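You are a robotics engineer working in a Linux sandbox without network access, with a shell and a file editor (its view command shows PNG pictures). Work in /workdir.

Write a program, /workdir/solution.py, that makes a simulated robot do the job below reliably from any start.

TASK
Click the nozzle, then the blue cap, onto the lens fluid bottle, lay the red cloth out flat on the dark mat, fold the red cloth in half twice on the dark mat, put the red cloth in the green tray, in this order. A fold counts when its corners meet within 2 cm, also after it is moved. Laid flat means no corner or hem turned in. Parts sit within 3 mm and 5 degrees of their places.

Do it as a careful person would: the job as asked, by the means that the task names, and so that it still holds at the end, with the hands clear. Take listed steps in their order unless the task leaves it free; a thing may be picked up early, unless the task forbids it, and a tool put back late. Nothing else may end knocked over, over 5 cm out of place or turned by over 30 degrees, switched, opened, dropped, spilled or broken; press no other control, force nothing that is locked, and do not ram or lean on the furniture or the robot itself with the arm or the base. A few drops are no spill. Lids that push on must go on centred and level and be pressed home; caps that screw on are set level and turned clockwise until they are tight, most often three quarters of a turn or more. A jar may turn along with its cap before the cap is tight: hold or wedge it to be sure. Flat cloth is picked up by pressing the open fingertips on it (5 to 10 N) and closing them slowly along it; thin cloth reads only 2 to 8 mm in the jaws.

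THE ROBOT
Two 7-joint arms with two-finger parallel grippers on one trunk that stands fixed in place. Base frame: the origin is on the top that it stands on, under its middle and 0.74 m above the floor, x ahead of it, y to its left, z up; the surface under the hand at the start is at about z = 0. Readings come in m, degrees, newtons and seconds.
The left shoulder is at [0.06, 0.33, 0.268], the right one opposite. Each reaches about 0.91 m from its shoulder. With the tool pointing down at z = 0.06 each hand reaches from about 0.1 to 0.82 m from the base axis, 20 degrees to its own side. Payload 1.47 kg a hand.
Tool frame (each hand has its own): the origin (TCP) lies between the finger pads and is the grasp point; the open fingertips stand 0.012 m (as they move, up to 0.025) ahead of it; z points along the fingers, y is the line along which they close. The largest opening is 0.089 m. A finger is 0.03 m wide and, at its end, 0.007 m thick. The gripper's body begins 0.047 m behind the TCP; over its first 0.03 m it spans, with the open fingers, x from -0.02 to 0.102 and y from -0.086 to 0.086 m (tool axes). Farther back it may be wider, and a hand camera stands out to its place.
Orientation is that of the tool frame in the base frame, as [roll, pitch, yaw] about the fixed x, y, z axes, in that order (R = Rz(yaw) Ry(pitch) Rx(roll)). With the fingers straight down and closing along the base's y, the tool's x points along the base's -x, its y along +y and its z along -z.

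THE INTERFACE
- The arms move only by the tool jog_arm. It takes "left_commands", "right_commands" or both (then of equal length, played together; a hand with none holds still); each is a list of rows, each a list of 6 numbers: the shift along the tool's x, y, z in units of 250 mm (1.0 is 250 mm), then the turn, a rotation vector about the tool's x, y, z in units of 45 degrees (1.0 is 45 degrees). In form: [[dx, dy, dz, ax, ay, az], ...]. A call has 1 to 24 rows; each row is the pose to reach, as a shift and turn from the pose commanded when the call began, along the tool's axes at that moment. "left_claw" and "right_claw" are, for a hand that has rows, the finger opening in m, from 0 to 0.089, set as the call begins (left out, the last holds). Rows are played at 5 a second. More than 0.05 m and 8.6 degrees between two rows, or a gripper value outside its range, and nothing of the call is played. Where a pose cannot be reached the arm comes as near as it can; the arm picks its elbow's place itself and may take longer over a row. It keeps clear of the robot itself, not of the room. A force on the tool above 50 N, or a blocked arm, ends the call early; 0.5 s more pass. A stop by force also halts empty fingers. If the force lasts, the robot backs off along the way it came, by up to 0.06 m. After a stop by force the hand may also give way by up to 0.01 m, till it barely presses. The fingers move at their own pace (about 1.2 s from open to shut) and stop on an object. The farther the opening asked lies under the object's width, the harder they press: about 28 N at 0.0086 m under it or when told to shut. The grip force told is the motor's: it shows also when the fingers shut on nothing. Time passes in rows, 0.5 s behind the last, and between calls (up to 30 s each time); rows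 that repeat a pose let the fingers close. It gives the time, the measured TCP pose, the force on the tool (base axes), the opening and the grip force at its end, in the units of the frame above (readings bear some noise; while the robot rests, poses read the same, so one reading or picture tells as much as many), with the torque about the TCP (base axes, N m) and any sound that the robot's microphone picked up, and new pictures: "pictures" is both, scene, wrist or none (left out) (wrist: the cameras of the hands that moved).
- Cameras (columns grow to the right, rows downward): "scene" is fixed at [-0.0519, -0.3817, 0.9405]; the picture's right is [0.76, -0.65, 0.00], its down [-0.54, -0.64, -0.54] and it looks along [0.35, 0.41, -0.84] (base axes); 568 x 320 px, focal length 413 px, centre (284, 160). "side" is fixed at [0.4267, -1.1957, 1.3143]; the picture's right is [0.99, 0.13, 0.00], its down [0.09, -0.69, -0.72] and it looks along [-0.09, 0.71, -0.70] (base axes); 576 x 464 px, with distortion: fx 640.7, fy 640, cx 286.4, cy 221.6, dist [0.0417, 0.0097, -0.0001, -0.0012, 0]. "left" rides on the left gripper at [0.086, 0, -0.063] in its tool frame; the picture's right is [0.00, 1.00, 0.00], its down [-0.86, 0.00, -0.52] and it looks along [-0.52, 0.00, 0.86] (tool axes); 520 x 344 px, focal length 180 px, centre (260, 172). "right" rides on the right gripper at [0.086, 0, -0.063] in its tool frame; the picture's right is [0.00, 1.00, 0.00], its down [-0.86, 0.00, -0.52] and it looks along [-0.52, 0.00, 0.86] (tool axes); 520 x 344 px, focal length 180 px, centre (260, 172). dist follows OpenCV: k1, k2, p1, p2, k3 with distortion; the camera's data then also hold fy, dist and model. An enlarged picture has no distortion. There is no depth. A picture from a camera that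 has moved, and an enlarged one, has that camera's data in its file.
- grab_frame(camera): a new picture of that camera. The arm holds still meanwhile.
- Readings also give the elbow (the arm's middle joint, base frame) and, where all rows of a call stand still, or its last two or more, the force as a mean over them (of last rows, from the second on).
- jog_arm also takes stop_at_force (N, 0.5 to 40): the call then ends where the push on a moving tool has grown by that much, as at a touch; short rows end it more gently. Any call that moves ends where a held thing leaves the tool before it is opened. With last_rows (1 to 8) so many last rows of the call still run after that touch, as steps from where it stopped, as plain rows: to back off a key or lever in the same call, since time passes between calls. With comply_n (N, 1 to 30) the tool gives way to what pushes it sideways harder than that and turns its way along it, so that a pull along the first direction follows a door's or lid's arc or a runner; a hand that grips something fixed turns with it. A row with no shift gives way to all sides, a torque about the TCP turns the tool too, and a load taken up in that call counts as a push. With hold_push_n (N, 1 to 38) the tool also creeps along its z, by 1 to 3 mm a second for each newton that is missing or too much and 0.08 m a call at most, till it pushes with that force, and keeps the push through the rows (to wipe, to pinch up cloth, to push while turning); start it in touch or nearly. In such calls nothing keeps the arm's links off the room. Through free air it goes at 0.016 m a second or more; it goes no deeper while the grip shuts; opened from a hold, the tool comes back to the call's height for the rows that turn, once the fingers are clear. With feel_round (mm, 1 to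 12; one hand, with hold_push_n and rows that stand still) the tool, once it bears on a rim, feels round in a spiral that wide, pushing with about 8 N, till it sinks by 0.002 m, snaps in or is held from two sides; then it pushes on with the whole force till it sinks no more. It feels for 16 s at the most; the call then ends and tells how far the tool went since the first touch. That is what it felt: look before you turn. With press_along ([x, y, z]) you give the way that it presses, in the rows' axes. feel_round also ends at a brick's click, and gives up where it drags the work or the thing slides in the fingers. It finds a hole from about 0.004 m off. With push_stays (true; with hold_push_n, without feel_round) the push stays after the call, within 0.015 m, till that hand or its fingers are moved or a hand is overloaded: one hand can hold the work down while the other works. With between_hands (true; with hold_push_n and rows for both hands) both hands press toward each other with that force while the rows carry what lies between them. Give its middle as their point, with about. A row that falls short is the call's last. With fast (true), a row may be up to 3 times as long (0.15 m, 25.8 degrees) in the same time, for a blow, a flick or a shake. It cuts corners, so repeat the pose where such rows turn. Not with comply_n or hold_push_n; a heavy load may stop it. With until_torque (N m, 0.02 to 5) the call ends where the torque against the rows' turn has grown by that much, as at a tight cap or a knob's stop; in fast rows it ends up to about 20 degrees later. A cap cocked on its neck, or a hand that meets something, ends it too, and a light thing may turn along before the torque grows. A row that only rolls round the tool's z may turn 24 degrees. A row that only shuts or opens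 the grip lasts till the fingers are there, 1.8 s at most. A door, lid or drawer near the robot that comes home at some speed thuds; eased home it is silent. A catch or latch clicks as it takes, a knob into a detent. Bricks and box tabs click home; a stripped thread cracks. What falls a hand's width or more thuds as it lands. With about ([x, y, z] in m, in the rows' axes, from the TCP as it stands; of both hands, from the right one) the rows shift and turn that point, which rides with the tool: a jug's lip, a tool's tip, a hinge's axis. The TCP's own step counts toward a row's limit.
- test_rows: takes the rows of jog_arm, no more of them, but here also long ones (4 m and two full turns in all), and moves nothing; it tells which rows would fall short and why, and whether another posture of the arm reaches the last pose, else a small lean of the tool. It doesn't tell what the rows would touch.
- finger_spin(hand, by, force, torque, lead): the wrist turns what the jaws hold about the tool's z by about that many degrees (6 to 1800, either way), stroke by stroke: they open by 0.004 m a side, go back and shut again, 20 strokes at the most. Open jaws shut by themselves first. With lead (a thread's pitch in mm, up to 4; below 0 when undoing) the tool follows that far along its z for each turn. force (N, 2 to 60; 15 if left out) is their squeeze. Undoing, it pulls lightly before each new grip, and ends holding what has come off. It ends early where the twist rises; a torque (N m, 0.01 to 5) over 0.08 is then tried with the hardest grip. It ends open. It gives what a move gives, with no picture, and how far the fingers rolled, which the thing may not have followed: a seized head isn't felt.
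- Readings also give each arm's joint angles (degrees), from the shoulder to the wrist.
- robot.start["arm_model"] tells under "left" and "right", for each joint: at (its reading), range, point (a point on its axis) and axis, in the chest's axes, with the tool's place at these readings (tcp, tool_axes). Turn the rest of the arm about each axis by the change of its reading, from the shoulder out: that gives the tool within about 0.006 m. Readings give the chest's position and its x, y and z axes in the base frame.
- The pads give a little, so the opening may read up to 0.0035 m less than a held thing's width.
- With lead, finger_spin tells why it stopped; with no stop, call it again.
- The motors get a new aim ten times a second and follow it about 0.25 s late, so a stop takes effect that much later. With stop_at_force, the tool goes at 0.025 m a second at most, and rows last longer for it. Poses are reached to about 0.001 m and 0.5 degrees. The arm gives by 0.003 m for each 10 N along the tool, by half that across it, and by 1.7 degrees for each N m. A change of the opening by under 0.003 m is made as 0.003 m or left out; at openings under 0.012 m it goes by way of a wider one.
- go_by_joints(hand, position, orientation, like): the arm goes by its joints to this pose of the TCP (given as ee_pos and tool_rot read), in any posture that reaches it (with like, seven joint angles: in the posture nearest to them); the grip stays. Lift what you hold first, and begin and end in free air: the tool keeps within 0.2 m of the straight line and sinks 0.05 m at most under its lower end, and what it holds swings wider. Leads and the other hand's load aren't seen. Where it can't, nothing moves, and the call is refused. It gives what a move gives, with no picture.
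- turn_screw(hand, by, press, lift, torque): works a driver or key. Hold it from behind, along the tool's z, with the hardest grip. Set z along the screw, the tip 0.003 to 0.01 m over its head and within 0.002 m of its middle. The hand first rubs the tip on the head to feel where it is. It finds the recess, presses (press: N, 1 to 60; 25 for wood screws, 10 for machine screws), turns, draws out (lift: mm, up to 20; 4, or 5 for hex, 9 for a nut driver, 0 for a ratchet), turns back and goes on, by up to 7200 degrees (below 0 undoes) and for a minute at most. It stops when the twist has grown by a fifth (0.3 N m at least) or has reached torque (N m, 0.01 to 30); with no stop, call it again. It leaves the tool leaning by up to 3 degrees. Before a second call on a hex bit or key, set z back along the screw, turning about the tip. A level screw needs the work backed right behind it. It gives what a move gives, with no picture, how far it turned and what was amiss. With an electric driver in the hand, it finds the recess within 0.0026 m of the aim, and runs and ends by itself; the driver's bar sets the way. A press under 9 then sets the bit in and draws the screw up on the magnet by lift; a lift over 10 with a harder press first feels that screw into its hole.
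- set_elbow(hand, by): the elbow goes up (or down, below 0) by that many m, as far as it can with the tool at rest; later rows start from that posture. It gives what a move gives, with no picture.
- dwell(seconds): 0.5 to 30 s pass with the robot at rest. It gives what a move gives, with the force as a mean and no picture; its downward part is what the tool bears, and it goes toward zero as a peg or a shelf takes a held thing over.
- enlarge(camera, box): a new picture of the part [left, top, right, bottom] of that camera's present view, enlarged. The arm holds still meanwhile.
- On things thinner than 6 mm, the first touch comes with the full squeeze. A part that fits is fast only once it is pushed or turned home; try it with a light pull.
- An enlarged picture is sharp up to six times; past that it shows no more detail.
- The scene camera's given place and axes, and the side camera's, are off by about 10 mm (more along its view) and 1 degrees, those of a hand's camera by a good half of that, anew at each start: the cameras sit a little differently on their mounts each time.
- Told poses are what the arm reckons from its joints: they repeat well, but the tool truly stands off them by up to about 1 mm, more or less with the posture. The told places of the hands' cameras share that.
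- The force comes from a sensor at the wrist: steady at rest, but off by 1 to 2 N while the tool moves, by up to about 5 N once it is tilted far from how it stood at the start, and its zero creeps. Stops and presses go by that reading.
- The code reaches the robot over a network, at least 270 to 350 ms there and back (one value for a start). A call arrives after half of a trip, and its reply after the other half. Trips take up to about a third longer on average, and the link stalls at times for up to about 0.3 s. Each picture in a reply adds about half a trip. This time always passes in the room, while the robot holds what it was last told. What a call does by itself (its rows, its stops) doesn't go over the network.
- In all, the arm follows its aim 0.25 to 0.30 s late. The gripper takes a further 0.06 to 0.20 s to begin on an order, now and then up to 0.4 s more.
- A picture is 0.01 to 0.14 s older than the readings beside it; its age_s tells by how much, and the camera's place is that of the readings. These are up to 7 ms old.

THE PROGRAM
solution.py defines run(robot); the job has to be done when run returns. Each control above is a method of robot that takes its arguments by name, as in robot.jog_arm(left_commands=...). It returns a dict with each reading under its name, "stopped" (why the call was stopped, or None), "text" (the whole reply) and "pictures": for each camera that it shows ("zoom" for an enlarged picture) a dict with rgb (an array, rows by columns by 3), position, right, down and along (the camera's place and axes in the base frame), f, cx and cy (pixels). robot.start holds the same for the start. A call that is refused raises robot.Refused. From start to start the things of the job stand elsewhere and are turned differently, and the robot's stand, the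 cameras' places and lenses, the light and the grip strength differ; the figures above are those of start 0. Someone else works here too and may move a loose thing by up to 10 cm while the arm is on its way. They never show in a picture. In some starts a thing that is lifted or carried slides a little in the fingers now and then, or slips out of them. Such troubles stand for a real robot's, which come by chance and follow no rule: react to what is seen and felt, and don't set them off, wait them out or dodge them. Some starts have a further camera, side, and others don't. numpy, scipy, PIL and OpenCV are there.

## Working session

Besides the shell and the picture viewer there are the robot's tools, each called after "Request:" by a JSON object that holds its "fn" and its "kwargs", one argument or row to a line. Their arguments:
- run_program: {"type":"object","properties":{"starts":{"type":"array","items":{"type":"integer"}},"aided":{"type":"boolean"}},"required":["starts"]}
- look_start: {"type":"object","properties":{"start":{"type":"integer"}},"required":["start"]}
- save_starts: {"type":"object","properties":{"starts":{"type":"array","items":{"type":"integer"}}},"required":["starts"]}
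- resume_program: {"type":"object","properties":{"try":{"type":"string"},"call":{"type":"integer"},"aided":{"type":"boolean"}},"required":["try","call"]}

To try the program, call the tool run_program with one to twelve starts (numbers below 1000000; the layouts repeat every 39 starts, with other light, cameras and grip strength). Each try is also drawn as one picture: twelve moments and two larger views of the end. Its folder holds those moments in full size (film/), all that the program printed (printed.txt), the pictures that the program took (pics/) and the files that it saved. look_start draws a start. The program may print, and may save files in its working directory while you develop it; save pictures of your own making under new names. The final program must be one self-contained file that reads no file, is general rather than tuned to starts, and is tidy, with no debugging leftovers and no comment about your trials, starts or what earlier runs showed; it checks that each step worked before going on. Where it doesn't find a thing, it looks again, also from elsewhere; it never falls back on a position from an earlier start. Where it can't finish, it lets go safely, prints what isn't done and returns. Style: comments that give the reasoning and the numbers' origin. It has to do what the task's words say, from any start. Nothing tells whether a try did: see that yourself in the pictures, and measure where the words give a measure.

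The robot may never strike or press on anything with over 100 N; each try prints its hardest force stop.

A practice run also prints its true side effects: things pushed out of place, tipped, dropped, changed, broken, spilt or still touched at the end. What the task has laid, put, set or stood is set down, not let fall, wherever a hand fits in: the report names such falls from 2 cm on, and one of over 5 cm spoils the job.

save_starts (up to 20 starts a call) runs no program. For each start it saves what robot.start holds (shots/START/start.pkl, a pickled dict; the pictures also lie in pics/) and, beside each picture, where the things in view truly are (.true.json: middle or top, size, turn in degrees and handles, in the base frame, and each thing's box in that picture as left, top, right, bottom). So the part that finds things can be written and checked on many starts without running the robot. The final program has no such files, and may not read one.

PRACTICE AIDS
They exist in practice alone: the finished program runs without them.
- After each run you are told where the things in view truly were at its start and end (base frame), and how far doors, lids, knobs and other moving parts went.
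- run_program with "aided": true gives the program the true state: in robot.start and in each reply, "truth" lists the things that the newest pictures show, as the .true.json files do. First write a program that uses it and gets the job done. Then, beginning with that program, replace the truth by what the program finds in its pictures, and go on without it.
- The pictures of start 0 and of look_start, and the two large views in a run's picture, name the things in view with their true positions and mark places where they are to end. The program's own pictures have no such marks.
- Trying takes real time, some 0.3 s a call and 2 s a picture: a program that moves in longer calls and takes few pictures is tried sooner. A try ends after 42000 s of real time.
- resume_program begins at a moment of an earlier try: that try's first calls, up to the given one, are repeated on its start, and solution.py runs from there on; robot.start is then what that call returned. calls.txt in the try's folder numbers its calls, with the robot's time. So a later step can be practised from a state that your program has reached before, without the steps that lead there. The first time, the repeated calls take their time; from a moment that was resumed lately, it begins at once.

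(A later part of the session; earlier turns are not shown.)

```bash
cd /workdir && cat dev/clothsee.py dev/things.py dev/bench.py
```

```text
SIDE = 0.29     # the cloth is a square of this side


class Tip:
    """A point where the cloth's outline turns outward sharply."""

    def __init__(self, shape, index):
        line, count = shape.line, len(shape.line)
        self.index = index
        fits = []
        for way in (1, -1):
            arm = line[(index + way * np.arange(3, 15)) % count]
            middle = arm.mean(axis=0)
            axis = np.linalg.svd(arm - middle)[2][0]
            fits.append((middle, axis * np.sign(axis @ (arm[-1] - arm[0]))))
        (p, a), (q, b) = fits
        self.arms = (a, b)
        self.angle = float(np.degrees(np.arccos(np.clip(a @ b, -1, 1))))
        self.inward = unit(a + b + 0.01 * left_of(a - b))
        self.xy = line[index]
        apex = p + a * np.linalg.lstsq(np.c_[a, -b], q - p, rcond=None)[0][0]
        if dist(apex, self.xy) < 0.005:
            self.xy = apex
        # The odds of a true corner lying flat fall with the sheen and with the angle's distance from
        # a right one (a logistic fit on tips whose kind was known).
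        odds = np.exp(-2.7 - min(abs(self.angle - 88), 40) / 19) / (self.sheen(shape) + 0.005)
        self.chance = odds / (1 + odds)

    def sheen(self, shape):
        """How pale the rim is near the tip: a fold shines where it turns down, a hem doesn't."""
        near = (self.index + np.arange(-14, 15)) % len(shape.line)
        inward = np.array([unit(left_of(shape.line[(k + 2) % len(shape.line)] - shape.line[k - 2])) for k in near])
        # Cuts across the outline, from 4 mm outside to 10 mm inside.
        rgb = shape.plan.sample(shape.line[near, None] + np.linspace(-0.004, 0.01, 15)[:, None] * inward[:, None]) + 1
        pale = rgb[..., 1:].mean(axis=-1)
        rim = pale[:, 3:10].max(axis=1) - np.maximum(pale[:, 0], pale[:, -3:].mean(axis=1))
        body = (pale / rgb[..., 0])[:, 7:]
        return np.maximum(rim, 0).mean() / np.median(rgb[:, -4:, 0]) + np.clip(body - np.percentile(body, 20), 0, 1).mean()


class Shape:
    """The cloth as one picture shows it from above."""

    def __init__(self, plan, mask):
        self.plan, self.mask = plan, mask
        self.area = mask.sum() * plan.step ** 2
        self.middle = plan.place(np.argwhere(mask).mean(axis=0)[::-1])
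        raw = ndimage.gaussian_filter1d(plan.place(outline(mask)), 1.2, axis=0, mode="wrap")
        if cv2.contourArea(raw.astype(np.float32), oriented=True) < 0:
            raw = raw[::-1]
        raw = np.vstack([raw, raw[:1]])
        run = np.r_[0, np.cumsum(np.linalg.norm(np.diff(raw, axis=0), axis=1))]
        # The outline runs counterclockwise with a point every 2 mm.
        self.line = np.stack([np.interp(np.arange(0, run[-1], 0.002), run, raw[:, k]) for k in (0, 1)], axis=1)
        ahead, behind = np.roll(self.line, -7, axis=0) - self.line, self.line - np.roll(self.line, 7, axis=0)
        turn = np.degrees(np.arctan2(behind[:, 0] * ahead[:, 1] - behind[:, 1] * ahead[:, 0],
                                     np.sum(behind * ahead, axis=1)))
        peaks = (turn > 35) & (turn == ndimage.maximum_filter1d(turn, 15, mode="wrap"))
        self.tips = [Tip(self, index) for index in np.flatnonzero(peaks)]
        self.whole = not (cv2.dilate(mask.astype(np.uint8), disc(4)) & ~plan.seen).any()
        self.corners = self.fit_corners()
        self.sides = np.linalg.norm(np.roll(self.corners, -1, axis=0) - self.corners, axis=1)
        self.missing = np.array([-self.depth(corner) for corner in self.corners])

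    def fit_corners(self):
        """Counterclockwise corners of the four straight lines that follow the outline best."""
        box = Rectangle.around(self.line).corners()
        corners = box
        for _ in range(2):
            along = np.roll(corners, -1, axis=0) - corners
            length = np.maximum(np.linalg.norm(along, axis=1), 1e-6)
            offset = self.line[:, None] - corners
            share = np.sum(offset * along, axis=2) / length ** 2
            away = np.abs(offset[..., 0] * along[:, 1] - offset[..., 1] * along[:, 0]) / length
            fits = []
            for side in range(4):
                points = self.line[(away.argmin(axis=1) == side) & (np.abs(share[:, side] - 0.5) < 0.4)]
                if len(points) < 10:
                    return box
                fits.append(cv2.fitLine((points * 1000).astype(np.float32), cv2.DIST_HUBER, 1.0, 0.01, 0.01)[:, 0])
            corners = np.array([(a[2:] + a[:2] * np.linalg.lstsq(np.c_[a[:2], -b[:2]], b[2:] - a[2:], rcond=None)[0][0])
                                for a, b in zip(np.roll(fits, 1, axis=0), fits)], float) / 1000
            if np.abs(corners - box).max() > 0.05:
                return box
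        return corners

    def follow(self, tip, way):
        """Indices of the outline's points from a tip on, counterclockwise (way 1) or clockwise (-1)."""
        return (tip.index + way * np.arange(150)) % len(self.line)

    def straight_run(self, tip, way):
        """How far from a tip the outline stays within 8 mm of a straight line."""
        points = self.line[self.follow(tip, way)] - tip.xy
        bent = (k for k in range(10, 150) if np.abs(points[:k] @ left_of(unit(points[k]))).max() > 0.008)
        return float(np.linalg.norm(points[next(bent, -1)]))

    def lane(self, side, share):
        """The ends of a line right across the cloth, from the opposite side to a place along this one."""
        a, b, c, d = np.roll(self.corners, -side, axis=0)
        return d + (c - d) * share, a + (b - a) * share

    def span(self, start, end):
        """How far from `start` toward `end` the cloth begins and ends, in a band 4 mm wide."""
        way, offsets = unit(end - start), self.line - start
        runs = (offsets @ way)[np.abs(offsets @ left_of(way)) < 0.002]
        return (runs.min(), runs.max()) if len(runs) else (0.0, 0.0)

    def roughness(self, start, end):
        """How much the cloth's shading varies along a line; ridges and loose hems raise it."""
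        light = np.log(self.plan.sample(np.linspace(start, end, 30)[None])[0, :, 0] + 5)
        return float(np.abs(np.diff(ndimage.gaussian_filter1d(light, 1))).sum())

    def depth(self, xy):
        """How far inside the outline a point lies (below 0: outside)."""
        return cv2.pointPolygonTest((self.line * 1000).astype(np.float32), tuple(np.asarray(xy) * 1000.0), True) / 1000


def find_cloth(picture, around, reach=0.3, step=0.001, z=0.002):
    """The largest red patch near a place, or None."""
    plan = Plan(picture, np.asarray(around) - reach, np.asarray(around) + reach, step, z)
    rgb = cv2.GaussianBlur(plan.rgb, (0, 0), 0.7)
    red = redness(rgb) * plan.seen
    core = next(blobs(cv2.morphologyEx((red > 0.2).astype(np.uint8), cv2.MORPH_OPEN, disc(2))), None)
    if core is None or core.sum() * step ** 2 < 0.004:
        return None
    mask = red > 0.5 * np.median(red[core])
    # Where the cloth slopes away from the camera it shines pale pink, while the table is yellowish.
    r, g, b = np.moveaxis(rgb, -1, 0)
    pink = (r - g - np.abs(g - b) > 0.06 * r) & (g > 1.2 * np.median(g[core])) & plan.seen
    mask |= pink & (ndimage.distance_transform_edt(~mask) * step < 0.008)
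    mask = cv2.morphologyEx(mask.astype(np.uint8), cv2.MORPH_CLOSE, disc(2))
    return Shape(plan, ndimage.binary_fill_holes(next(m for m in blobs(mask) if (m & core).any())))

UP = np.array([0.0, 0.0, 1.0])
Sight = collections.namedtuple("Sight", "score share foot axis")


def tilted(tilt, toward):
    return np.array([*heading(toward) * np.sin(np.radians(tilt)), np.cos(np.radians(tilt))])


class Part:
    """A small round part: (height, radius) pairs up its side, and the tilts in which it can lie after a fall."""

    def __init__(self, name, profile, lies=()):
        self.name, self.profile, self.lies = name, np.array(profile), lies
        self.radius, self.height = self.profile[:, 1].max(), self.profile[-1, 0]
        self.rim = self.profile[self.profile[:, 1] == self.radius][-1, 0]

    def carrying(self, other, seat):
        """This part with another on it, whose foot is at the height `seat`."""
        return Part(self.name, [*self.profile[self.profile[:, 0] < seat], *other.profile + (seat, 0)])

    def resting(self, xy, axis=UP):
        """The foot's place when the part rests on the table with this axis, the middle of its widest piece over xy."""
        lowest = np.min(self.profile @ (axis[2], -np.hypot(*axis[:2])))
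        return np.array([*(xy - self.rim / 2 * axis[:2]), 0.0 if axis[2] == 1 else -lowest])

    def ring(self, foot, axis, height, radius):
        a = unit(np.cross(axis, (0.3, 0.9, 0.2)))
        return foot + height * axis + radius * heading(np.arange(0, 360, 8)).T @ [a, np.cross(axis, a)]

    def silhouette(self, picture, foot, axis=UP):
        """Pixels on the part's outline, with its foot and axis so, and the outward direction at each."""
        rings = np.array([picture.project(self.ring(foot, axis, *step)) for step in self.profile])
        low = rings.min(axis=(0, 1))
        scale = 300 / np.ptp(rings, axis=(0, 1)).max()
        canvas = np.zeros((310, 310), np.uint8)
        for pair in zip(rings, rings[1:]):
            cv2.fillConvexPoly(canvas, cv2.convexHull(np.rint((np.vstack(pair) - low) * scale + 4).astype(np.int32)), 1)
        line = ndimage.gaussian_filter1d(outline(canvas), 2, axis=0, mode="wrap")
        along = (np.roll(line, -2, axis=0) - np.roll(line, 2, axis=0))[::8]
        return (line[::8] - 4) / scale + low, along[:, ::-1] * (-1, 1) / np.linalg.norm(along, axis=1, keepdims=True)

    def match(self, picture, foot, reach, axis=UP):
        """Shift the part level, by up to `reach`, till its outline lies on edges of the picture.

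        The sight's share is how much of the outline has an edge within 0.7 mm of it.
        """
        foot = np.array(foot, float)
        for span in (reach, 0.002, 0.0006):
            pixels, normals = self.silhouette(picture, foot, axis)
            waist = foot + self.rim / 2 * axis
            per_metre = picture.f / dist(foot, picture.position)
            step = span * per_metre / 14
            shifts = np.mgrid[-14:15, -14:15].reshape(2, -1).T * step
            contrast = picture.contrast(pixels + shifts[:, None], normals * max(step, 0.0004 * per_metre), 0.6 * step)
            # A faint edge all round counts for more than a strong one, as of a shadow, in part.
            scores = np.sqrt(np.minimum(contrast, 0.3)).mean(axis=1)
            pixels = pixels + shifts[scores.argmax()]
            foot[:2] += picture.on_plane(picture.project(waist) + shifts[scores.argmax()], waist[2]) - waist[:2]
        near = pixels + np.linspace(-0.0007, 0.0007, 5)[:, None, None] * per_metre * normals
        return Sight(scores.max(), np.mean(picture.contrast(near, normals * 0.0004 * per_metre, 1).max(axis=0) > 0.12), foot, axis)

    def find(self, picture, xy, reach):
        """The best sight of the part near xy: standing, or else lying in any direction."""
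        def lying(tilt, toward):
            return self.match(picture, self.resting(xy, tilted(tilt, toward)), reach, tilted(tilt, toward))

        sights = [self.match(picture, self.resting(xy), reach)]
        for tilt in self.lies:
            rough = max(range(0, 360, 12), key=lambda toward: lying(tilt, toward).score)
            sights += [lying(tilt, rough + more) for more in range(-8, 9, 4)]
        # Of so many ways to lie, one may fit a little better by chance.
        return max(sights, key=lambda sight: sight.score + 0.03 * (sight is sights[0]))

    def is_open(self, picture, waist, axis):
        """Whether the edge of a bore shows in the end that this axis points to."""
        shares = []
        for radius in np.arange(0.006, 0.0096, 0.0005):
            inner, outer = (picture.project(self.ring(waist, axis, self.height / 2, radius + more)) for more in (-0.0005, 0.0005))
            shares.append(np.mean(picture.contrast((inner + outer)[None] / 2, (outer - inner) / 2, 1) > 0.12))
        LOG("OPEN", np.array(shares))  #DEV
        return max(shares) > 0.5


BOTTLE = Part("bottle", [(0.002, 0.024), (0.057, 0.024), (0.065, 0.017), (0.0655, 0.008), (0.074, 0.008)])
# A fallen nozzle lies on its skirt, or tips on till its spout meets the table.
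NOZZLE = Part("nozzle", [(0.0007, 0.0135), (0.0118, 0.0135), (0.0126, 0.0128), (0.0127, 0.0073), (0.0195, 0.0073),
                         (0.020, 0.0033), (0.027, 0.0033), (0.028, 0.002)], lies=(90, 124))
CAP = Part("blue cap", [(0, 0.0118), (0.0193, 0.0118), (0.02, 0.011)], lies=(90,))
TRAY_SIZE, TRAY_HEIGHT = 0.222, 0.022
# The feet of the robot's arms and of its camera mast: place, radius and height.
FEET = [(SHOULDER[hand][:2], radius, height) for hand in HANDS for radius, height in ((0.066, 0.03), (0.052, 0.27))] \
    + [(np.zeros(2), 0.058, 0.05)]


def blueness(rgb):
    return (rgb[..., 2] - rgb[..., :2].max(axis=-1)) / (rgb.sum(axis=-1) + 10)


def spot_part(picture, part, mat):
    """Rough places of patches on the work table with the part's colour and size, the likeliest first."""
    plan = Plan(picture, (-0.08, mat.middle[1] - 0.61), mat.middle + (0.27, 0.3), 0.002, part.rim)
    rgb, free = cv2.GaussianBlur(plan.rgb, (0, 0), 0.6), plan.seen.copy()
    sight = plan.place(np.moveaxis(np.indices(free.shape)[::-1], 0, -1)) - picture.position[:2]
    for xy, radius, height in FEET:
        for z in np.linspace(0, height, 12):
            passing = picture.position[:2] + sight * (picture.position[2] - z) / (picture.position[2] - part.rim)
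            free &= np.linalg.norm(passing - xy, axis=-1) > radius
    if not free.any():
        return []
    mask = blueness(rgb) > 0.13
    if part is not CAP:
        # White is paler than what lies around it, and less warm than the table.
        pale = rgb.min(axis=-1)
        ground = cv2.morphologyEx(np.where(plan.seen, pale, 255), cv2.MORPH_OPEN, np.ones((37, 37), np.uint8))
        warm = np.percentile(np.where(redness(rgb) < 0.13, warmth(rgb), 0)[free], 85)
        mask = (pale > 1.15 * ground + 5) & (pale > 0.6 * np.percentile(pale[free], 90)) & ~mask \
            & (warmth(rgb) < warm - 0.045) & (greenness(rgb) < 0.035)
    mask = ndimage.binary_fill_holes(cv2.morphologyEx((mask & free).astype(np.uint8), cv2.MORPH_CLOSE, disc(1)))
    spots = []
    for blob in itertools.islice(blobs(mask), 25):
        depth = cv2.distanceTransform(blob.astype(np.uint8), cv2.DIST_L2, 5) * plan.step
        thick, wide = depth.max() / part.radius, np.sqrt(blob.sum() / np.pi) * plan.step / part.radius
        if 0.55 < thick < 1.35 and 0.75 < wide < 1.55 and not (cv2.dilate(blob.astype(np.uint8), disc(2)) & ~plan.seen).any():
            spots.append((abs(np.log(thick)) + abs(np.log(wide / 1.05)),
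                          plan.place(np.argwhere(depth > 0.85 * depth.max()).mean(axis=0)[::-1])))
    return [xy for _, xy in sorted(spots, key=lambda spot: spot[0])]


def spot_tray(picture, mat):
    """The rectangle around the largest green patch beside the mat, or None."""
    plan = Plan(picture, (0.1, mat.middle[1] - 0.72), (0.8, mat.middle[1] + 0.1), 0.002, TRAY_HEIGHT)
    green = (greenness(cv2.GaussianBlur(plan.rgb, (0, 0), 0.7)) > 0.03) & plan.seen
    patch = next(blobs(cv2.morphologyEx(green.astype(np.uint8), cv2.MORPH_OPEN, disc(1))), None)
    if patch is None or patch.sum() * plan.step ** 2 < 0.006:
        return None
    return Rectangle.around(plan.place(outline(patch)))

FINGERTIP = 0.025   # nearly shut, the fingertips stand this far ahead of the TCP
CLEAR = 0.20        # at this height the fingers pass over everything on the table
# Views of the table before the robot (hand, place and height of the camera, yaw), each wrist turned three ways.
SURVEY = (("right", (0.36, 0.0), 0.36, -80), ("right", (0.26, -0.03), 0.40, 10), ("right", (0.28, 0.03), 0.42, 100),
          ("left", (0.38, 0.18), 0.45, 0), ("left", (0.36, 0.12), 0.36, -100), ("left", (0.38, 0.25), 0.40, 90))


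def by_fingertips(hand, xy, yaw, lean=(0.0, 0.0)):
    """The pose whose shut fingertips touch the table at xy."""
    pose = within_reach(hand, Pose(xy, FINGERTIP, wrist_yaw(hand, xy, yaw), lean))
    return pose.but(xy=pose.xy - FINGERTIP * pose.R[:2, 2])


def astride(hand, xy, yaw, lean=(0.0, 0.0)):
    """The pose whose open fingertips touch the table to both sides of xy.

    For reach it may only lean along the gap between them, or one finger would stay in the air. It
    then stands on the fingers' rear corners, 15 mm from their middle, so it goes forward for that.
    """
    yaw = wrist_yaw(hand, xy, yaw)
    for more in sorted(range(-39, 40, 3), key=abs):
        pose = Pose(xy + heading(yaw) * np.clip(more / 600, -0.01, 0.01), FINGERTIP, yaw, lean + heading(yaw) * more)
        pose = pose.but(xy=pose.xy - FINGERTIP * pose.R[:2, 2])
        if 0.148 < stretch(hand, pose) < 0.635:
            return pose
    return Pose(xy, FINGERTIP, yaw, lean)


class Bench(Arms):
    """The arms with their cameras, and what they have found out about the table."""

    def __init__(self, robot):
        super().__init__(robot)
        self.room = Room()
        self.mounts = {hand: np.zeros(6) for hand in HANDS}
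        # Where a hand waits: high, on its own side, out of the other hand's way and view.
        self.parking = {"left": Pose((0.26, 0.48), 0.28, 10), "right": Pose((0.33, -0.27), 0.30, 0)}

    def go(self, hand, pose):
        """Take an empty hand to a pose high over the table, with its fingers open."""
        if self.aim[hand].z < CLEAR - 0.01 or self.opening(hand) < OPEN - 0.005:
            self.move({hand: self.aim[hand].but(z=max(CLEAR, self.aim[hand].z))}, claw=OPEN)
        try:
            self.swing(hand, pose)
        except self.robot.Refused:
            self.move({hand: within_reach(hand, pose)}, rest=1)

    def park(self, hand):
        if dist(self.aim[hand].p, self.parking[hand].p) > 0.01:
            self.go(hand, self.parking[hand])

    def picture(self, hand):
        """A new picture. The camera's told place strays from the told tool by a millimetre, so it is worked out anew."""
        data = self.note(self.robot.grab_frame(camera=hand))["pictures"][hand]
        pose = self.measured(hand)
        return Picture({**data, "position": pose.p + pose.R @ CAMERA_IN_TOOL}, self.mounts[hand])

    def close_up(self, hand, picture, points, border=8):
        """An enlarged picture of the part of the present view that holds these points."""
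        pixels = picture.project(points)
        low = np.maximum(pixels.min(axis=0) - border, 0)
        high = np.minimum(pixels.max(axis=0) + border, picture.rgb.shape[1::-1])
        box = [int(edge) for edge in (*low, *high)]
        data = self.robot.enlarge(camera=hand, box=box)["pictures"]["zoom"]
        return Picture({**data, "position": picture.data["position"]}, self.mounts[hand])

    def look(self, hand, xy, height, yaw):
        self.park(OTHER[hand])
        self.go(hand, camera_over(hand, xy, height, yaw))
        return self.picture(hand)

    def survey(self):
        """Find the mat and the tray, and calibrate both hand cameras on the mat's edges."""
        self.park("left")
        views = []
        for aside in (0.0, -0.06, 0.06):
            for hand, (x, y), height, yaw in SURVEY:
                views.append((hand, self.look(hand, (x, y + aside), height, yaw).data))
            mat = find_mat([Picture(data) for _, data in views])
            if mat is not None:
                mounts, mat, error = calibrate(views, mat)
                LOG("CALIB", error, mat.middle, mat.size, mounts)  #DEV
                if error < 0.6:
                    self.mounts, self.room.mat = mounts, mat
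                    self.parking["left"] = Pose((0.26, max(0.48, mat.middle[1] + 0.36)), 0.28, 10)
                    return self.find_tray()
        raise Failed("the dark mat is nowhere in sight")

    def find_tray(self):
        """Look for the tray beside the mat, and measure it from straight above."""
        mat = self.room.mat
        around = mat.middle + (0.1, -0.35) if self.room.tray is None else self.room.tray.middle
        for turn in (0, 0, -30, 30, 0):
            tray = spot_tray(self.look("right", around, 0.42, turn), mat)
            if tray is None:
                around = around + (-0.06, turn / 200)
            elif dist(tray.middle, around) < 0.07 and np.abs(tray.size - TRAY_SIZE).max() < 0.012:
                self.room.tray = Rectangle(tray.middle, tray.yaw, (TRAY_SIZE, TRAY_SIZE))
                LOG("TRAY", tray.middle, tray.yaw, tray.size, tr(self, "green tray"))  #DEV
                return
            else:
                around = np.minimum(tray.middle, mat.middle + 0.2)
        # With the cloth over its rim the tray can't be measured, and its last place stands.
        if self.room.tray is None:
            raise Failed("the green tray is nowhere in sight")

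    def touch(self, hand, pose, thickness=0.012):
        """Lower the hand at this place until the fingertips meet what lies there, no thicker than told."""
        # The force reading wavers while the tool moves, so a stop in mid-air is no touch.
        for _ in range(3):
            self.move({hand: pose.but(z=FINGERTIP - 0.02)}, speed=0.025, stop_at_force=3)
            if self.aim[hand].z < FINGERTIP + thickness:
                return True
        return False

    def shift(self, hands, by=(0.0, 0.0), up=0.0, **options):
        return self.move({hand: self.aim[hand].but(xy=self.aim[hand].xy + by, z=self.aim[hand].z + up)
                          for hand in hands}, **options)

    def rise(self, hands, z=CLEAR, **options):
        return self.move({hand: within_reach(hand, self.aim[hand].but(z=z)) for hand in hands}, **options)
```

```bash
cd /workdir && cat dev/cloth.py dev/fold.py dev/r16.py
```

```text
def midpoint(poses):
    return (poses["left"].xy + poses["right"].xy) / 2


def bearing(poses):
    """Azimuth of the line from the right hand to the left."""
    return azimuth(poses["left"].xy - poses["right"].xy)


def width(poses):
    return dist(poses["left"].xy, poses["right"].xy)


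def carried(poses, middle, z, turn=0.0, wider=0.0):
    """Two hands moved as one body: turned about their middle, which goes to a new place."""
    spin = np.array([heading(turn), left_of(heading(turn))]).T
    offsets = {hand: spin @ (pose.xy - midpoint(poses)) for hand, pose in poses.items()}
    return {hand: Pose(middle + offsets[hand] + unit(offsets[hand]) * wider / 2, z, pose.yaw + turn, spin @ pose.lean)
            for hand, pose in poses.items()}


def tipped(pose, lean, height):
    """The hand leant further about its fingertips, which go to this height."""
    leant = pose.but(lean=pose.lean + lean)
    p = np.array([*(pose.p + FINGERTIP * pose.R[:, 2])[:2], height]) - FINGERTIP * leant.R[:, 2]
    return leant.but(xy=p, z=p[2])


def upright(poses):
    return {hand: pose.but(lean=(0, 0)) for hand, pose in poses.items()}


def eased(poses):
    """Two-hand poses, leant as far as the arms need to reach them and to keep clear of each other."""
    poses = {hand: within_reach(hand, pose) for hand, pose in poses.items()}
    right, left = poses["right"], body("left", poses["left"])
    # The mat lies before the left shoulder, so it is the right wrist that has to keep back.
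    for lean in range(0, 25, 3):
        leant = tipped(right, heading(arm_azimuth("right", right.xy) + 25) * lean, right.z + FINGERTIP * right.R[2, 2])
        if gap(left, body("right", leant)) > 0.008:
            break
    return {"left": poses["left"], "right": leant}


def above(poses):
    """Where hands come to their grips and leave them: high over them, and close hands 6 cm farther apart."""
    if len(poses) == 2:
        return eased(carried(poses, midpoint(poses), CLEAR, wider=np.clip(0.27 - width(poses), 0, 0.06)))
    return {hand: within_reach(hand, pose.but(z=CLEAR)) for hand, pose in poses.items()}


def by_hand(steps):
    """A list of two-hand poses as two lists of poses."""
    steps = [eased(step) for step in steps]
    return {hand: [step[hand] for step in steps] for hand in HANDS}


def strain(poses):
    """A small cost for leaning and for wrists far from the middle of their range, in m of room."""
    return sum(np.linalg.norm(pose.lean) / 5000 + abs(pose.yaw - arm_azimuth(hand, pose.xy)) / 100000
               for hand, pose in poses.items())


class ClothWork:
    """What all work on the cloth needs: seeing it, pinching it and letting it go."""

    def __init__(self, bench):
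        self.bench, self.room = bench, bench.room

    def view(self, tag=""):
        """The cloth's shape, from above and enlarged."""
        bench, mat = self.bench, self.room.mat
        around = self.room.things["cloth"]
        for turn in (20, -25, 70, 0):
            hand = "right" if around[1] < mat.middle[1] - 0.24 else "left"
            yaw = arm_azimuth(hand, around) + (turn if hand == "left" else -turn)
            picture = bench.look(hand, around, 0.42, yaw)
            shape = find_cloth(picture, around, 0.4, 0.002)
            if shape is None:
                around = mat.middle if hand == "right" else mat.middle - (0.1, 0.45)
                continue
            around = self.room.things["cloth"] = shape.middle
            if shape.whole:
                break
        if shape is None:
            raise Failed("the red cloth is nowhere in sight")
        picture = bench.close_up(hand, picture, at_height(shape.line, 0.002))
        shape = find_cloth(picture, shape.middle, 0.26) or shape
        label(self, shape, picture, hand, tag)  #DEV
        return shape

    def hover(self, poses):
        """Bring the hands over their grips, each from its outer side; a hand with none waits aside."""
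        bench = self.bench
        for hand in HANDS:
            if hand not in poses or (hand == "right" and dist(bench.aim[hand].xy, poses.get("left", poses[hand]).xy) < 0.3):
                bench.park(hand)
        for hand, pose in sorted(above(poses).items()):
            bench.go(hand, pose)

    def set_on(self, poses, opening, thickness=0.012):
        """Set the fingertips, opened so far, on the cloth."""
        self.bench.move({hand: pose.but(z=0.05) for hand, pose in poses.items()}, claw=opening, rest=1)
        for hand, pose in poses.items():
            self.bench.touch(hand, pose, thickness)

    def nip(self, poses, opening, push, rows):
        """Set the open fingertips on the cloth, press for so many rows, and shut them; returns the hands that hold it."""
        self.set_on(poses, opening)
        if rows:
            self.bench.stay(poses, rows, hold_push_n=push)
        self.bench.stay(poses, 2, hold_push_n=push, claw=0.0055)
        return self.shut(poses)

    def pinch(self, poses):
        """Pinch up the top layer of cloth under each hand; returns the hands that hold it.

        Shut before the push has built up, the fingers take only the top layer. A hand that gets
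        nothing tries once more: wider, firmer and a little farther in.
        """
        self.hover(poses)
        held = self.nip(poses, 0.045, 6, 0)
        empty = {hand: pose.but(xy=pose.xy + 0.007 * unit(self.room.things["cloth"] - pose.xy))
                 for hand, pose in poses.items() if hand not in held}
        if empty:
            self.nip(empty, 0.06, 9, 2)
        return self.holding(poses)

    def gather(self, poses, opening, draw, push=7.0, thickness=0.012):
        """Pinch up all layers under each hand; returns the hands that hold them.

        Under a firm push the fingers draw all layers in alike, till they stand as nested ridges.
        The rest of the way is shut off the table, where no layer can be pushed out underneath.
        """
        bench = self.bench
        self.hover(poses)
        self.set_on(poses, opening, thickness)
        bench.stay(poses, 3, hold_push_n=push)
        for gap_now in np.linspace(opening, opening - draw, 5)[1:]:
            bench.move({hand: pose.but(z=bench.aim[hand].z) for hand, pose in poses.items()},
                       rest=1, hold_push_n=push, claw=gap_now)
        bench.shift(poses, up=0.006, speed=0.05, rest=1)
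        return self.shut(poses)

    def shut(self, hands):
        self.bench.stay(hands, claw=0.0)
        self.bench.shift(hands, up=0.02, speed=0.1, rest=1)
        LOG("PINCH", [(h, self.bench.opening(h), self.bench.reading[h + "_grasp_force"]) for h in hands])  #DEV
        return self.holding(hands)

    def holding(self, hands):
        # One layer of cloth reads about 1 mm in the jaws.
        return [hand for hand in hands if self.bench.opening(hand) > 0.0006]

    def unpinch(self, hands, way=(0.0, 0.0), over=0.004, opening=0.055):
        """Open under a light push, the rear finger standing still: that draws the ridge out flat again."""
        bench, goals = self.bench, {}
        bench.move({hand: bench.aim[hand].but(z=FINGERTIP + over) for hand in hands}, speed=0.1)
        bench.stay(hands, 2, hold_push_n=5)
        for hand in hands:
            pose = bench.aim[hand]
            jaws = heading(pose.yaw + 90)
            goals[hand] = pose.but(xy=pose.xy + jaws * np.clip(0.04 * jaws @ way, -0.025, 0.025))
        bench.move(goals, speed=0.03, rest=2, claw=opening, hold_push_n=5)
        self.withdraw(hands)

    def withdraw(self, hands):
        self.bench.shift(hands, up=0.04, speed=0.1)
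        self.bench.move(above({hand: self.bench.aim[hand] for hand in hands}), claw=OPEN)

    def grip_room(self, poses):
        """The least room that the hands have at these grips and on their way down to them."""
        room = self.room.margin(poses)
        return min(room, self.room.margin(above(poses)) + 0.005) if room > -0.01 else room

    def path_room(self, steps):
        """The least room that the hands, and the cloth that hangs between them, have along a path."""
        room = []
        for step in steps:
            line = np.linspace(step["left"].xy, step["right"].xy, 12)
            near = np.linalg.norm(line - self.room.things["bottle"], axis=1).min()
            room += [self.room.margin(eased(step)), near - 0.05 if step["left"].z < 0.35 else 1]
        return min(room)


class Folder(ClothWork):
    """Folds the flat cloth twice and takes it to the tray.

    Each fold pinches the middle line at both ends and lifts it: the halves then hang face to face,
    corner on corner, and are drawn down onto the mat together.
    """

    def fold_path(self, poses, ridge, end, thickness, tilt):
        """Two-hand poses that lift a pinched ridge, turn it to an azimuth and lay it down at `end`.

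        Where the layers bend out of the jaws, the upper ones take the shorter way and so stick out
        behind. The fingers are therefore tipped back at the end, which lessens that bend.
        """
        way, turn, middle = heading(ridge - 90), wrap(ridge - bearing(poses)), midpoint(poses)
        hang = [carried(poses, middle + (end - way * 0.235 - middle) * t, 0.20, turn * t) for t in np.linspace(0, 1, 4)]
        # The fingertips' distance before the ridge's last place, their height and their share of the tilt.
        lay = ((0.235, 0.165, 0), (0.225, 0.135, 0), (0.16, 0.115, 0), (0.065, thickness + 0.03, 1), (0.022, thickness + 0.003, 1))
        lay = [{hand: tipped(pose, -way * tilt * share, height) for hand, pose in carried(poses, end - way * before, 0, turn).items()}
               for before, height, share in lay]
        # Going on a little with the jaws ajar, the rear finger brushes the ridge down.
        return hang, lay, {hand: pose.but(xy=pose.xy + way * 0.033, z=pose.z + 0.004) for hand, pose in lay[-1].items()}

    def lay_fold(self, poses, ridge, end, thickness, tilt):
        bench, way = self.bench, heading(ridge - 90)
        hang, lay, brush = self.fold_path(poses, ridge, end, thickness, tilt)
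        bench.move(by_hand(hang + lay[:1]), speed=0.1, turn=25, rest=3)
        offsets(self, "hung", way)  #DEV
        bench.move(by_hand(lay[1:]), speed=0.12, turn=30, rest=1)
        offsets(self, "laid", way)  #DEV
        bench.stay(HANDS, 2, claw=0.022)
        bench.move(by_hand([brush, carried(brush, midpoint(brush), 0.09)]), speed=0.08)
        bench.move(above(carried(hang[-1], midpoint(brush) - way * 0.04, CLEAR)))
        offsets(self, "released", way)  #DEV
        self.room.things["cloth"] = end - way * SIDE / 4
        return way

    def strip_places(self):
        """Ridge azimuths and places for the first fold that keep the strip on the mat and free, best first."""
        mat, places = self.room.mat, []
        # The strip is left aslant, so that for the second fold the hands stand side by side.
        for ridge in (105, 115, 125, 133):
            for middle in mat.middle + np.mgrid[-0.04:0.09:0.02, -0.09:0.08:0.02].reshape(2, -1).T:
                strip = Rectangle(middle, ridge, (SIDE, SIDE / 2))
                rim = np.linspace(strip.corners(), np.roll(strip.corners(), 1, axis=0), 6)
                if mat.outside(rim).max() < -0.015 and self.room.tray.outside(rim).min() > 0.025 \
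                        and strip.outside(self.room.things["bottle"]) > 0.06:
                    places.append((dist(middle, (0.41, 0.14)) + abs(ridge - 125) / 300, ridge, middle))
        return [(ridge, middle + heading(ridge - 90) * SIDE / 4) for _, ridge, middle in sorted(places, key=lambda p: p[0])]

    def plan_strip(self, shape):
        """Grips, ridge azimuth and place for the first fold, or None."""
        grips = []
        for side in range(4):
            start, end = shape.lane(side, 0.5)
            across = unit(end - start)
            first, last = shape.span(start, end)
            ends = [start + across * run for run in (last - 0.015, first + 0.015)]
            for flips in ((0, 180), (180, 180), (0, 0), (180, 0)):
                poses = {hand: astride(hand, xy, azimuth(across) + flip) for hand, xy, flip in zip(HANDS, ends, flips)}
                if abs(wrap(azimuth(across) - 115)) < 70 and self.grip_room(poses) > 0.002:
                    grips.append(poses)
        for ridge, end in self.strip_places():
            for poses in sorted(grips, key=lambda poses: abs(wrap(bearing(poses) - ridge))):
                hang, lay, brush = self.fold_path(poses, ridge, end, 0.006, 0)
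                if all(self.path_room([step]) > 0.001 for step in (brush, lay[0], lay[2], hang[0])):
                    return poses, ridge, end
        return None

    def fold_once(self, shape):
        """Fold the flat cloth to a strip; returns the direction of its closed edge, or None."""
        plan = self.plan_strip(shape)
        if plan is None:
            return None
        poses, ridge, end = plan
        LOG("FOLD1", ridge, end, round(bearing(poses))); sort_corners(self, shape, poses)  #DEV
        mark(self, [p.xy for p in poses.values()], "fold1")  #DEV
        self.hover(poses)
        if len(self.nip(poses, 0.05, 6, 3)) < 2:
            self.unpinch(HANDS)
            return None
        self.bench.move(carried(poses, midpoint(poses), 0.10), speed=0.1, rest=1)
        return self.lay_fold(carried(poses, midpoint(poses), 0.10, wider=0.003), ridge, end, 0.006, 0)

    def plan_packet(self, poses, tilt):
        """Ridge azimuth and place for the second fold, so that the packet faces a free way to the tray."""
        mat, tray, options = self.room.mat, self.room.tray, []
        for ridge in range(-10, 50, 5):
            way = heading(ridge - 90)
            for middle in mat.middle + np.mgrid[-0.10:0.14:0.03, -0.15:0.12:0.03].reshape(2, -1).T:
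                packet = Rectangle(middle, ridge, (SIDE / 2, SIDE / 2))
                end, course = middle + way * SIDE / 4, azimuth(tray.middle - middle)
                route = np.linspace(middle - way * 0.12, tray.middle, 12)
                if mat.outside(packet.corners()).max() > -0.015 or tray.outside(end) < 0.09 or mat.outside(route[0]) > 0:
                    continue
                near = np.linalg.norm(route - self.room.things["bottle"], axis=1).min()
                cost = abs(wrap(course - azimuth(way))) + 0.5 * abs(wrap(course - tray.yaw, 90)) \
                    + 40 * dist(middle, tray.middle) + 2000 * max(0, 0.14 - near) + 1.3 * max(0, 25 - ridge)
                options.append((cost, ridge, end))
        for cost, ridge, end in sorted(options, key=lambda option: option[0]):
            hang, lay, brush = self.fold_path(poses, ridge, end, 0.012, tilt)
            if all(self.path_room([step]) > 0.002 for step in [brush] + lay[::-1] + hang):
                LOG("PACKET cost %.0f" % cost, ridge, end, "turn %.0f" % wrap(azimuth(tray.middle - end) - ridge + 90), "tilt", tilt)  #DEV
                return ridge, end, 0.012, tilt
        return None

    def fold_again(self, shape, closed):
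        """Fold the strip to a packet; returns the direction of the new closed edge, or None."""
        start, end = max((shape.lane(side, 0.5) for side in range(4)), key=lambda lane: unit(lane[1] - lane[0]) @ closed)
        across = unit(end - start)
        first, last = shape.span(start, end)
        options = []
        for lean, flip in np.ndindex(6, 2):
            # The hands stand only 0.11 m apart, so they lean away from each other.
            poses = {"left": astride("left", start + across * (last - 0.015), azimuth(across), -across * (4 + 4 * lean)),
                     "right": astride("right", start + across * (first + 0.016), azimuth(across) + 180 * flip, across * (1 + lean))}
            room = self.grip_room(poses)
            options.append((min(room, 0.008) - lean / 1000 + flip / 2000, room, poses))
        _, room, poses = max(options, key=lambda option: option[0])
        plan = next(filter(None, (self.plan_packet(poses, tilt) for tilt in (V.pick("tilt", (25, 42)), 15, 0))), None)
        LOG("FOLD2", "room %.3f" % room, "lean", [p.lean.round() for p in poses.values()], "ridge %.0f" % azimuth(across), "width %.3f" % (last - first)); sort_corners(self, shape, poses)  #DEV
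        if room < -0.003 or plan is None:
            return None
        mark(self, [p.xy for p in poses.values()], "fold2")  #DEV
        self.gather(poses, *V.pick("grip2", ((0.069, 0.038), (0.074, 0.043))))
        # Two nested ridges read about 3.6 mm; one alone reads 2 mm, and a stiff piece wedged across the jaws 10 mm.
        if not all(0.0026 <= self.bench.opening(hand) < 0.006 for hand in HANDS):
            self.unpinch(HANDS, over=0.006, opening=0.066)
            return None
        self.bench.move(carried(poses, midpoint(poses), 0.085), speed=0.08, rest=1)
        offsets(self, "tent", -left_of(across))  #DEV
        return self.lay_fold(poses, *plan)

    def tray_path(self, grip, front, length, goal=None):
        """Poses that draw a packet, held at its front and so long behind the grip, low over the tray's rim."""
        tray, way = self.room.tray, unit(self.room.tray.middle - grip.xy)
        turn, path = wrap(azimuth(way) - azimuth(front)), []
        if goal:  #DEV
            return [grip.but(xy=grip.xy + front * run, z=z) for run, z in ((0.02, 0.06), (0.05, 0.09), (goal - 0.02, 0.06), (goal, 0.045))], front  #DEV
        for xy in np.linspace(grip.xy, tray.middle + way * (length / 2 - 0.008), 16)[1:]:
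            # Lower than 0.08 m the packet snags on the rim and takes the light tray along.
            run, coming = dist(xy, grip.xy), (xy - tray.middle) @ way < 0
            z = min(0.05 + run * 0.6, np.interp(tray.outside(xy), (-0.1, -0.04), (0.05, 0.10)) if coming else 0.05)
            path.append(self.room.off_wall("right", Pose(xy, z, grip.yaw + turn * (1 - np.exp(-run / 0.1)))))
        return path[:-1] + [path[-1].but(z=0.045)], way

    def to_tray(self, shape, front, how, goal=None):
        """Take the packet by the middle of its closed edge and draw it into the tray."""
        bench, hand = self.bench, "right"
        side = max(range(4), key=lambda side: unit(np.diff(shape.lane(side, 0.5), axis=0)[0]) @ front)
        back, edge = shape.lane(side, 0.5 if how == "V" else 0.6 if how[1] == "c" else 0.4)
        front = unit(edge - back)
        first, last = shape.span(back, edge)
        opening, options = 0.045, []
        for turn in (90, -90) if how == "V" else (0, 180):
            if how == "V":
                pose = astride(hand, back + front * (last - 0.0165), azimuth(front) + turn, -front * 6)
                shut = pose.but(xy=pose.xy - front * (opening - 0.0055) / 2)
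            else:
                pose = shut = astride(hand, back + front * (last - 0.014), azimuth(front) + turn)
            path, way = self.tray_path(shut, front, (shut.xy - back) @ front - first, goal)
            options.append((min(self.room.margin({hand: step}) for step in [pose] + path), pose, shut, path, way))
        room, pose, shut, path, way = max(options, key=lambda option: option[0])
        mark(self, [pose.xy], "carry " + how); LOG("CARRY", how, goal, "room %.3f" % room)  #DEV
        if room < -0.005:
            return False
        offsets(self, "c0", front)  #DEV
        if how == "V":
            self.hover({hand: pose})
            self.set_on({hand: pose}, opening, 0.018)
            bench.stay([hand], 3, hold_push_n=7)
            for share in (0.25, 0.5, 0.75, 1.0):
                bench.move({hand: pose.toward(shut, share).but(z=bench.aim[hand].z)},
                           rest=1, hold_push_n=7, claw=opening - share * (opening - 0.0055))
            held = self.shut([hand])
        else:
            held = self.gather({hand: pose}, 0.069, 0.038, 7.0, 0.018)
        if not held:
            self.unpinch([hand])
            return False
        offsets(self, "c1", front)  #DEV
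        bench.move({hand: path}, speed=0.06, rest=1)
        offsets(self, "c2", way)  #DEV
        if how == "V":
            bench.stay([hand], 2, claw=0.022)
            clear = path[-1].but(xy=path[-1].xy + way * 0.015, z=0.05)
            bench.move({hand: [self.room.off_wall(hand, step) for step in (clear, clear.but(z=CLEAR))]}, speed=0.1)
        else:
            self.unpinch([hand], over=0.009 if goal else 0.013, opening=0.066)
        offsets(self, "c3", way)  #DEV
        self.room.things["cloth"] = path[-1].xy - way * 0.06
        return True
RESUME='023_start157'; CALLS={'157':158}
def pop():
    L=[l for l in open('/workdir/queue.txt') if l.strip()]; open('/workdir/queue.txt','w').writelines(L[1:]); return eval('dict(%s)'%L[0]),L[0].strip()
def shot(w,tag,hands=('right',),box=(175,150,345,262)):
    for h in hands:
        im=w.bench.robot.enlarge(camera=h,box=list(box))['pictures']['zoom']['rgb']
        SHOT[0]+=1; cv2.imwrite(f'o_{SHOT[0]:02d}{tag}_{h[0]}.jpg',im[:,:,::-1])
def close_under(b,poses,gaps,push):
    for g in gaps: b.move({h:p.but(z=b.aim[h].z) for h,p in poses.items()},rest=1,hold_push_n=push,claw=float(g))
def steps(a,b,step=0.012): return np.linspace(a,b,int(np.ceil(abs(a-b)/step))+1)[1:]
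def strip_poses(fo,sh,closed,de=0.0,inset=0.016):
    start,end=max((sh.lane(side,0.5) for side in range(4)),key=lambda lane:unit(lane[1]-lane[0])@closed)
    across=unit(end-start); first,last=sh.span(start,end); start=start-left_of(across)*de; options=[]
    for lean in range(6):
        poses={"left":astride("left",start+across*(last-0.015),azimuth(across),-across*(4+4*lean)),"right":astride("right",start+across*(first+inset),azimuth(across)+180,across*(1+lean))}
        room=fo.grip_room(poses); options.append((min(room,0.008)-lean/1000,room,poses))
    return max(options,key=lambda o:o[0])[2],across
def trial(fo,poses,across,s):
    b=fo.bench; L,R={'left':poses['left']},{'right':poses['right']}; e=-left_of(across)
    fo.hover(poses); b.move({h:p.but(z=0.05) for h,p in poses.items()},claw={'left':s['opL'],'right':s['opR']},rest=1)
    for h in (HANDS if s.get('pin',1) else ['left']): b.touch(h,poses[h])
    if s.get('pin',1): b.stay(['right'],3,hold_push_n=s['F'])
    b.stay(['left'],3,hold_push_n=7); close_under(b,L,steps(s['opL'],0.0055,0.025),7); b.stay(['left'],claw=0.0); shot(fo,'L')
    a=b.aim['left']; b.move({'left':a.but(z=a.z+s['H'])},speed=0.05,stop_at_force=2.5); a=b.aim['left']
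    if s['pull']: b.move({'left':a.but(xy=a.xy+across*0.015)},speed=0.01,stop_at_force=s['pull'])
    LOG('PULLED %.0f up %.0f'%(1000*dist(a.xy,b.aim['left'].xy),1000*(a.z-0.025)),'wL',b.opening('left')); shot(fo,'pull'); offsets(fo,'pulled',e)
    if not s.get('pin',1): b.touch('right',poses['right'],0.03); b.stay(['right'],3,hold_push_n=s['F'])
    for g in steps(s['opR'],s['stop']):
        close_under(b,R,[g],s['F']); shot(fo,'g%.0f'%(g*1000))
    offsets(fo,'drawn',e)
    if s.get('lift'): b.move({'right':poses['right'].but(z=b.aim['right'].z+s['lift']+0.0008*s['F'])},speed=0.05,rest=1)
    b.stay(['right'],claw=0.0); shot(fo,'shut')
    b.move({h:p.but(z=0.05) for h,p in poses.items()},speed=0.06,rest=1); LOG('PINCH',[(b.opening(h),b.reading[h+'_grasp_force']) for h in HANDS]); shot(fo,'low')
def finish(fo,poses,across):
    b=fo.bench; b.move(carried(poses,midpoint(poses),0.085),speed=0.08,rest=1); offsets(fo,'tent',-left_of(across))
    fo.lay_fold(poses,azimuth(across),midpoint(poses)-left_of(across)*0.10,0.012,25)
def report(line):
    print(line)
    for l in open('log.txt'):
        if l.startswith(('PINCH','PULLED','OFF drawn','OFF hung','OFF released','EXC')): print(l.strip().replace(', ',',')[:130])
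def run(robot):
    s,line=pop(); LOG('SPEC',line)
    try:
        b=resume(robot); fo=Folder(b); sh=fo.view('strip'); poses,across=strip_poses(fo,sh,heading(35),s.get('de',0)/1000,s.get('inset',16)/1000)
        C=sh.C; k=1 if C[[1,2],2].sum()<C[[0,3],2].sum() else 0; ORDER[0]=[1,0,2,3] if k else [0,1,3,2]; LOG('Z',C[:,2]); sort_corners(fo,sh,poses); mark(fo,[p.xy for p in poses.values()])
        trial(fo,poses,across,s); finish(fo,poses,across)
    except Exception: LOG('EXC',traceback.format_exc()[-300:])
    report(line)
```

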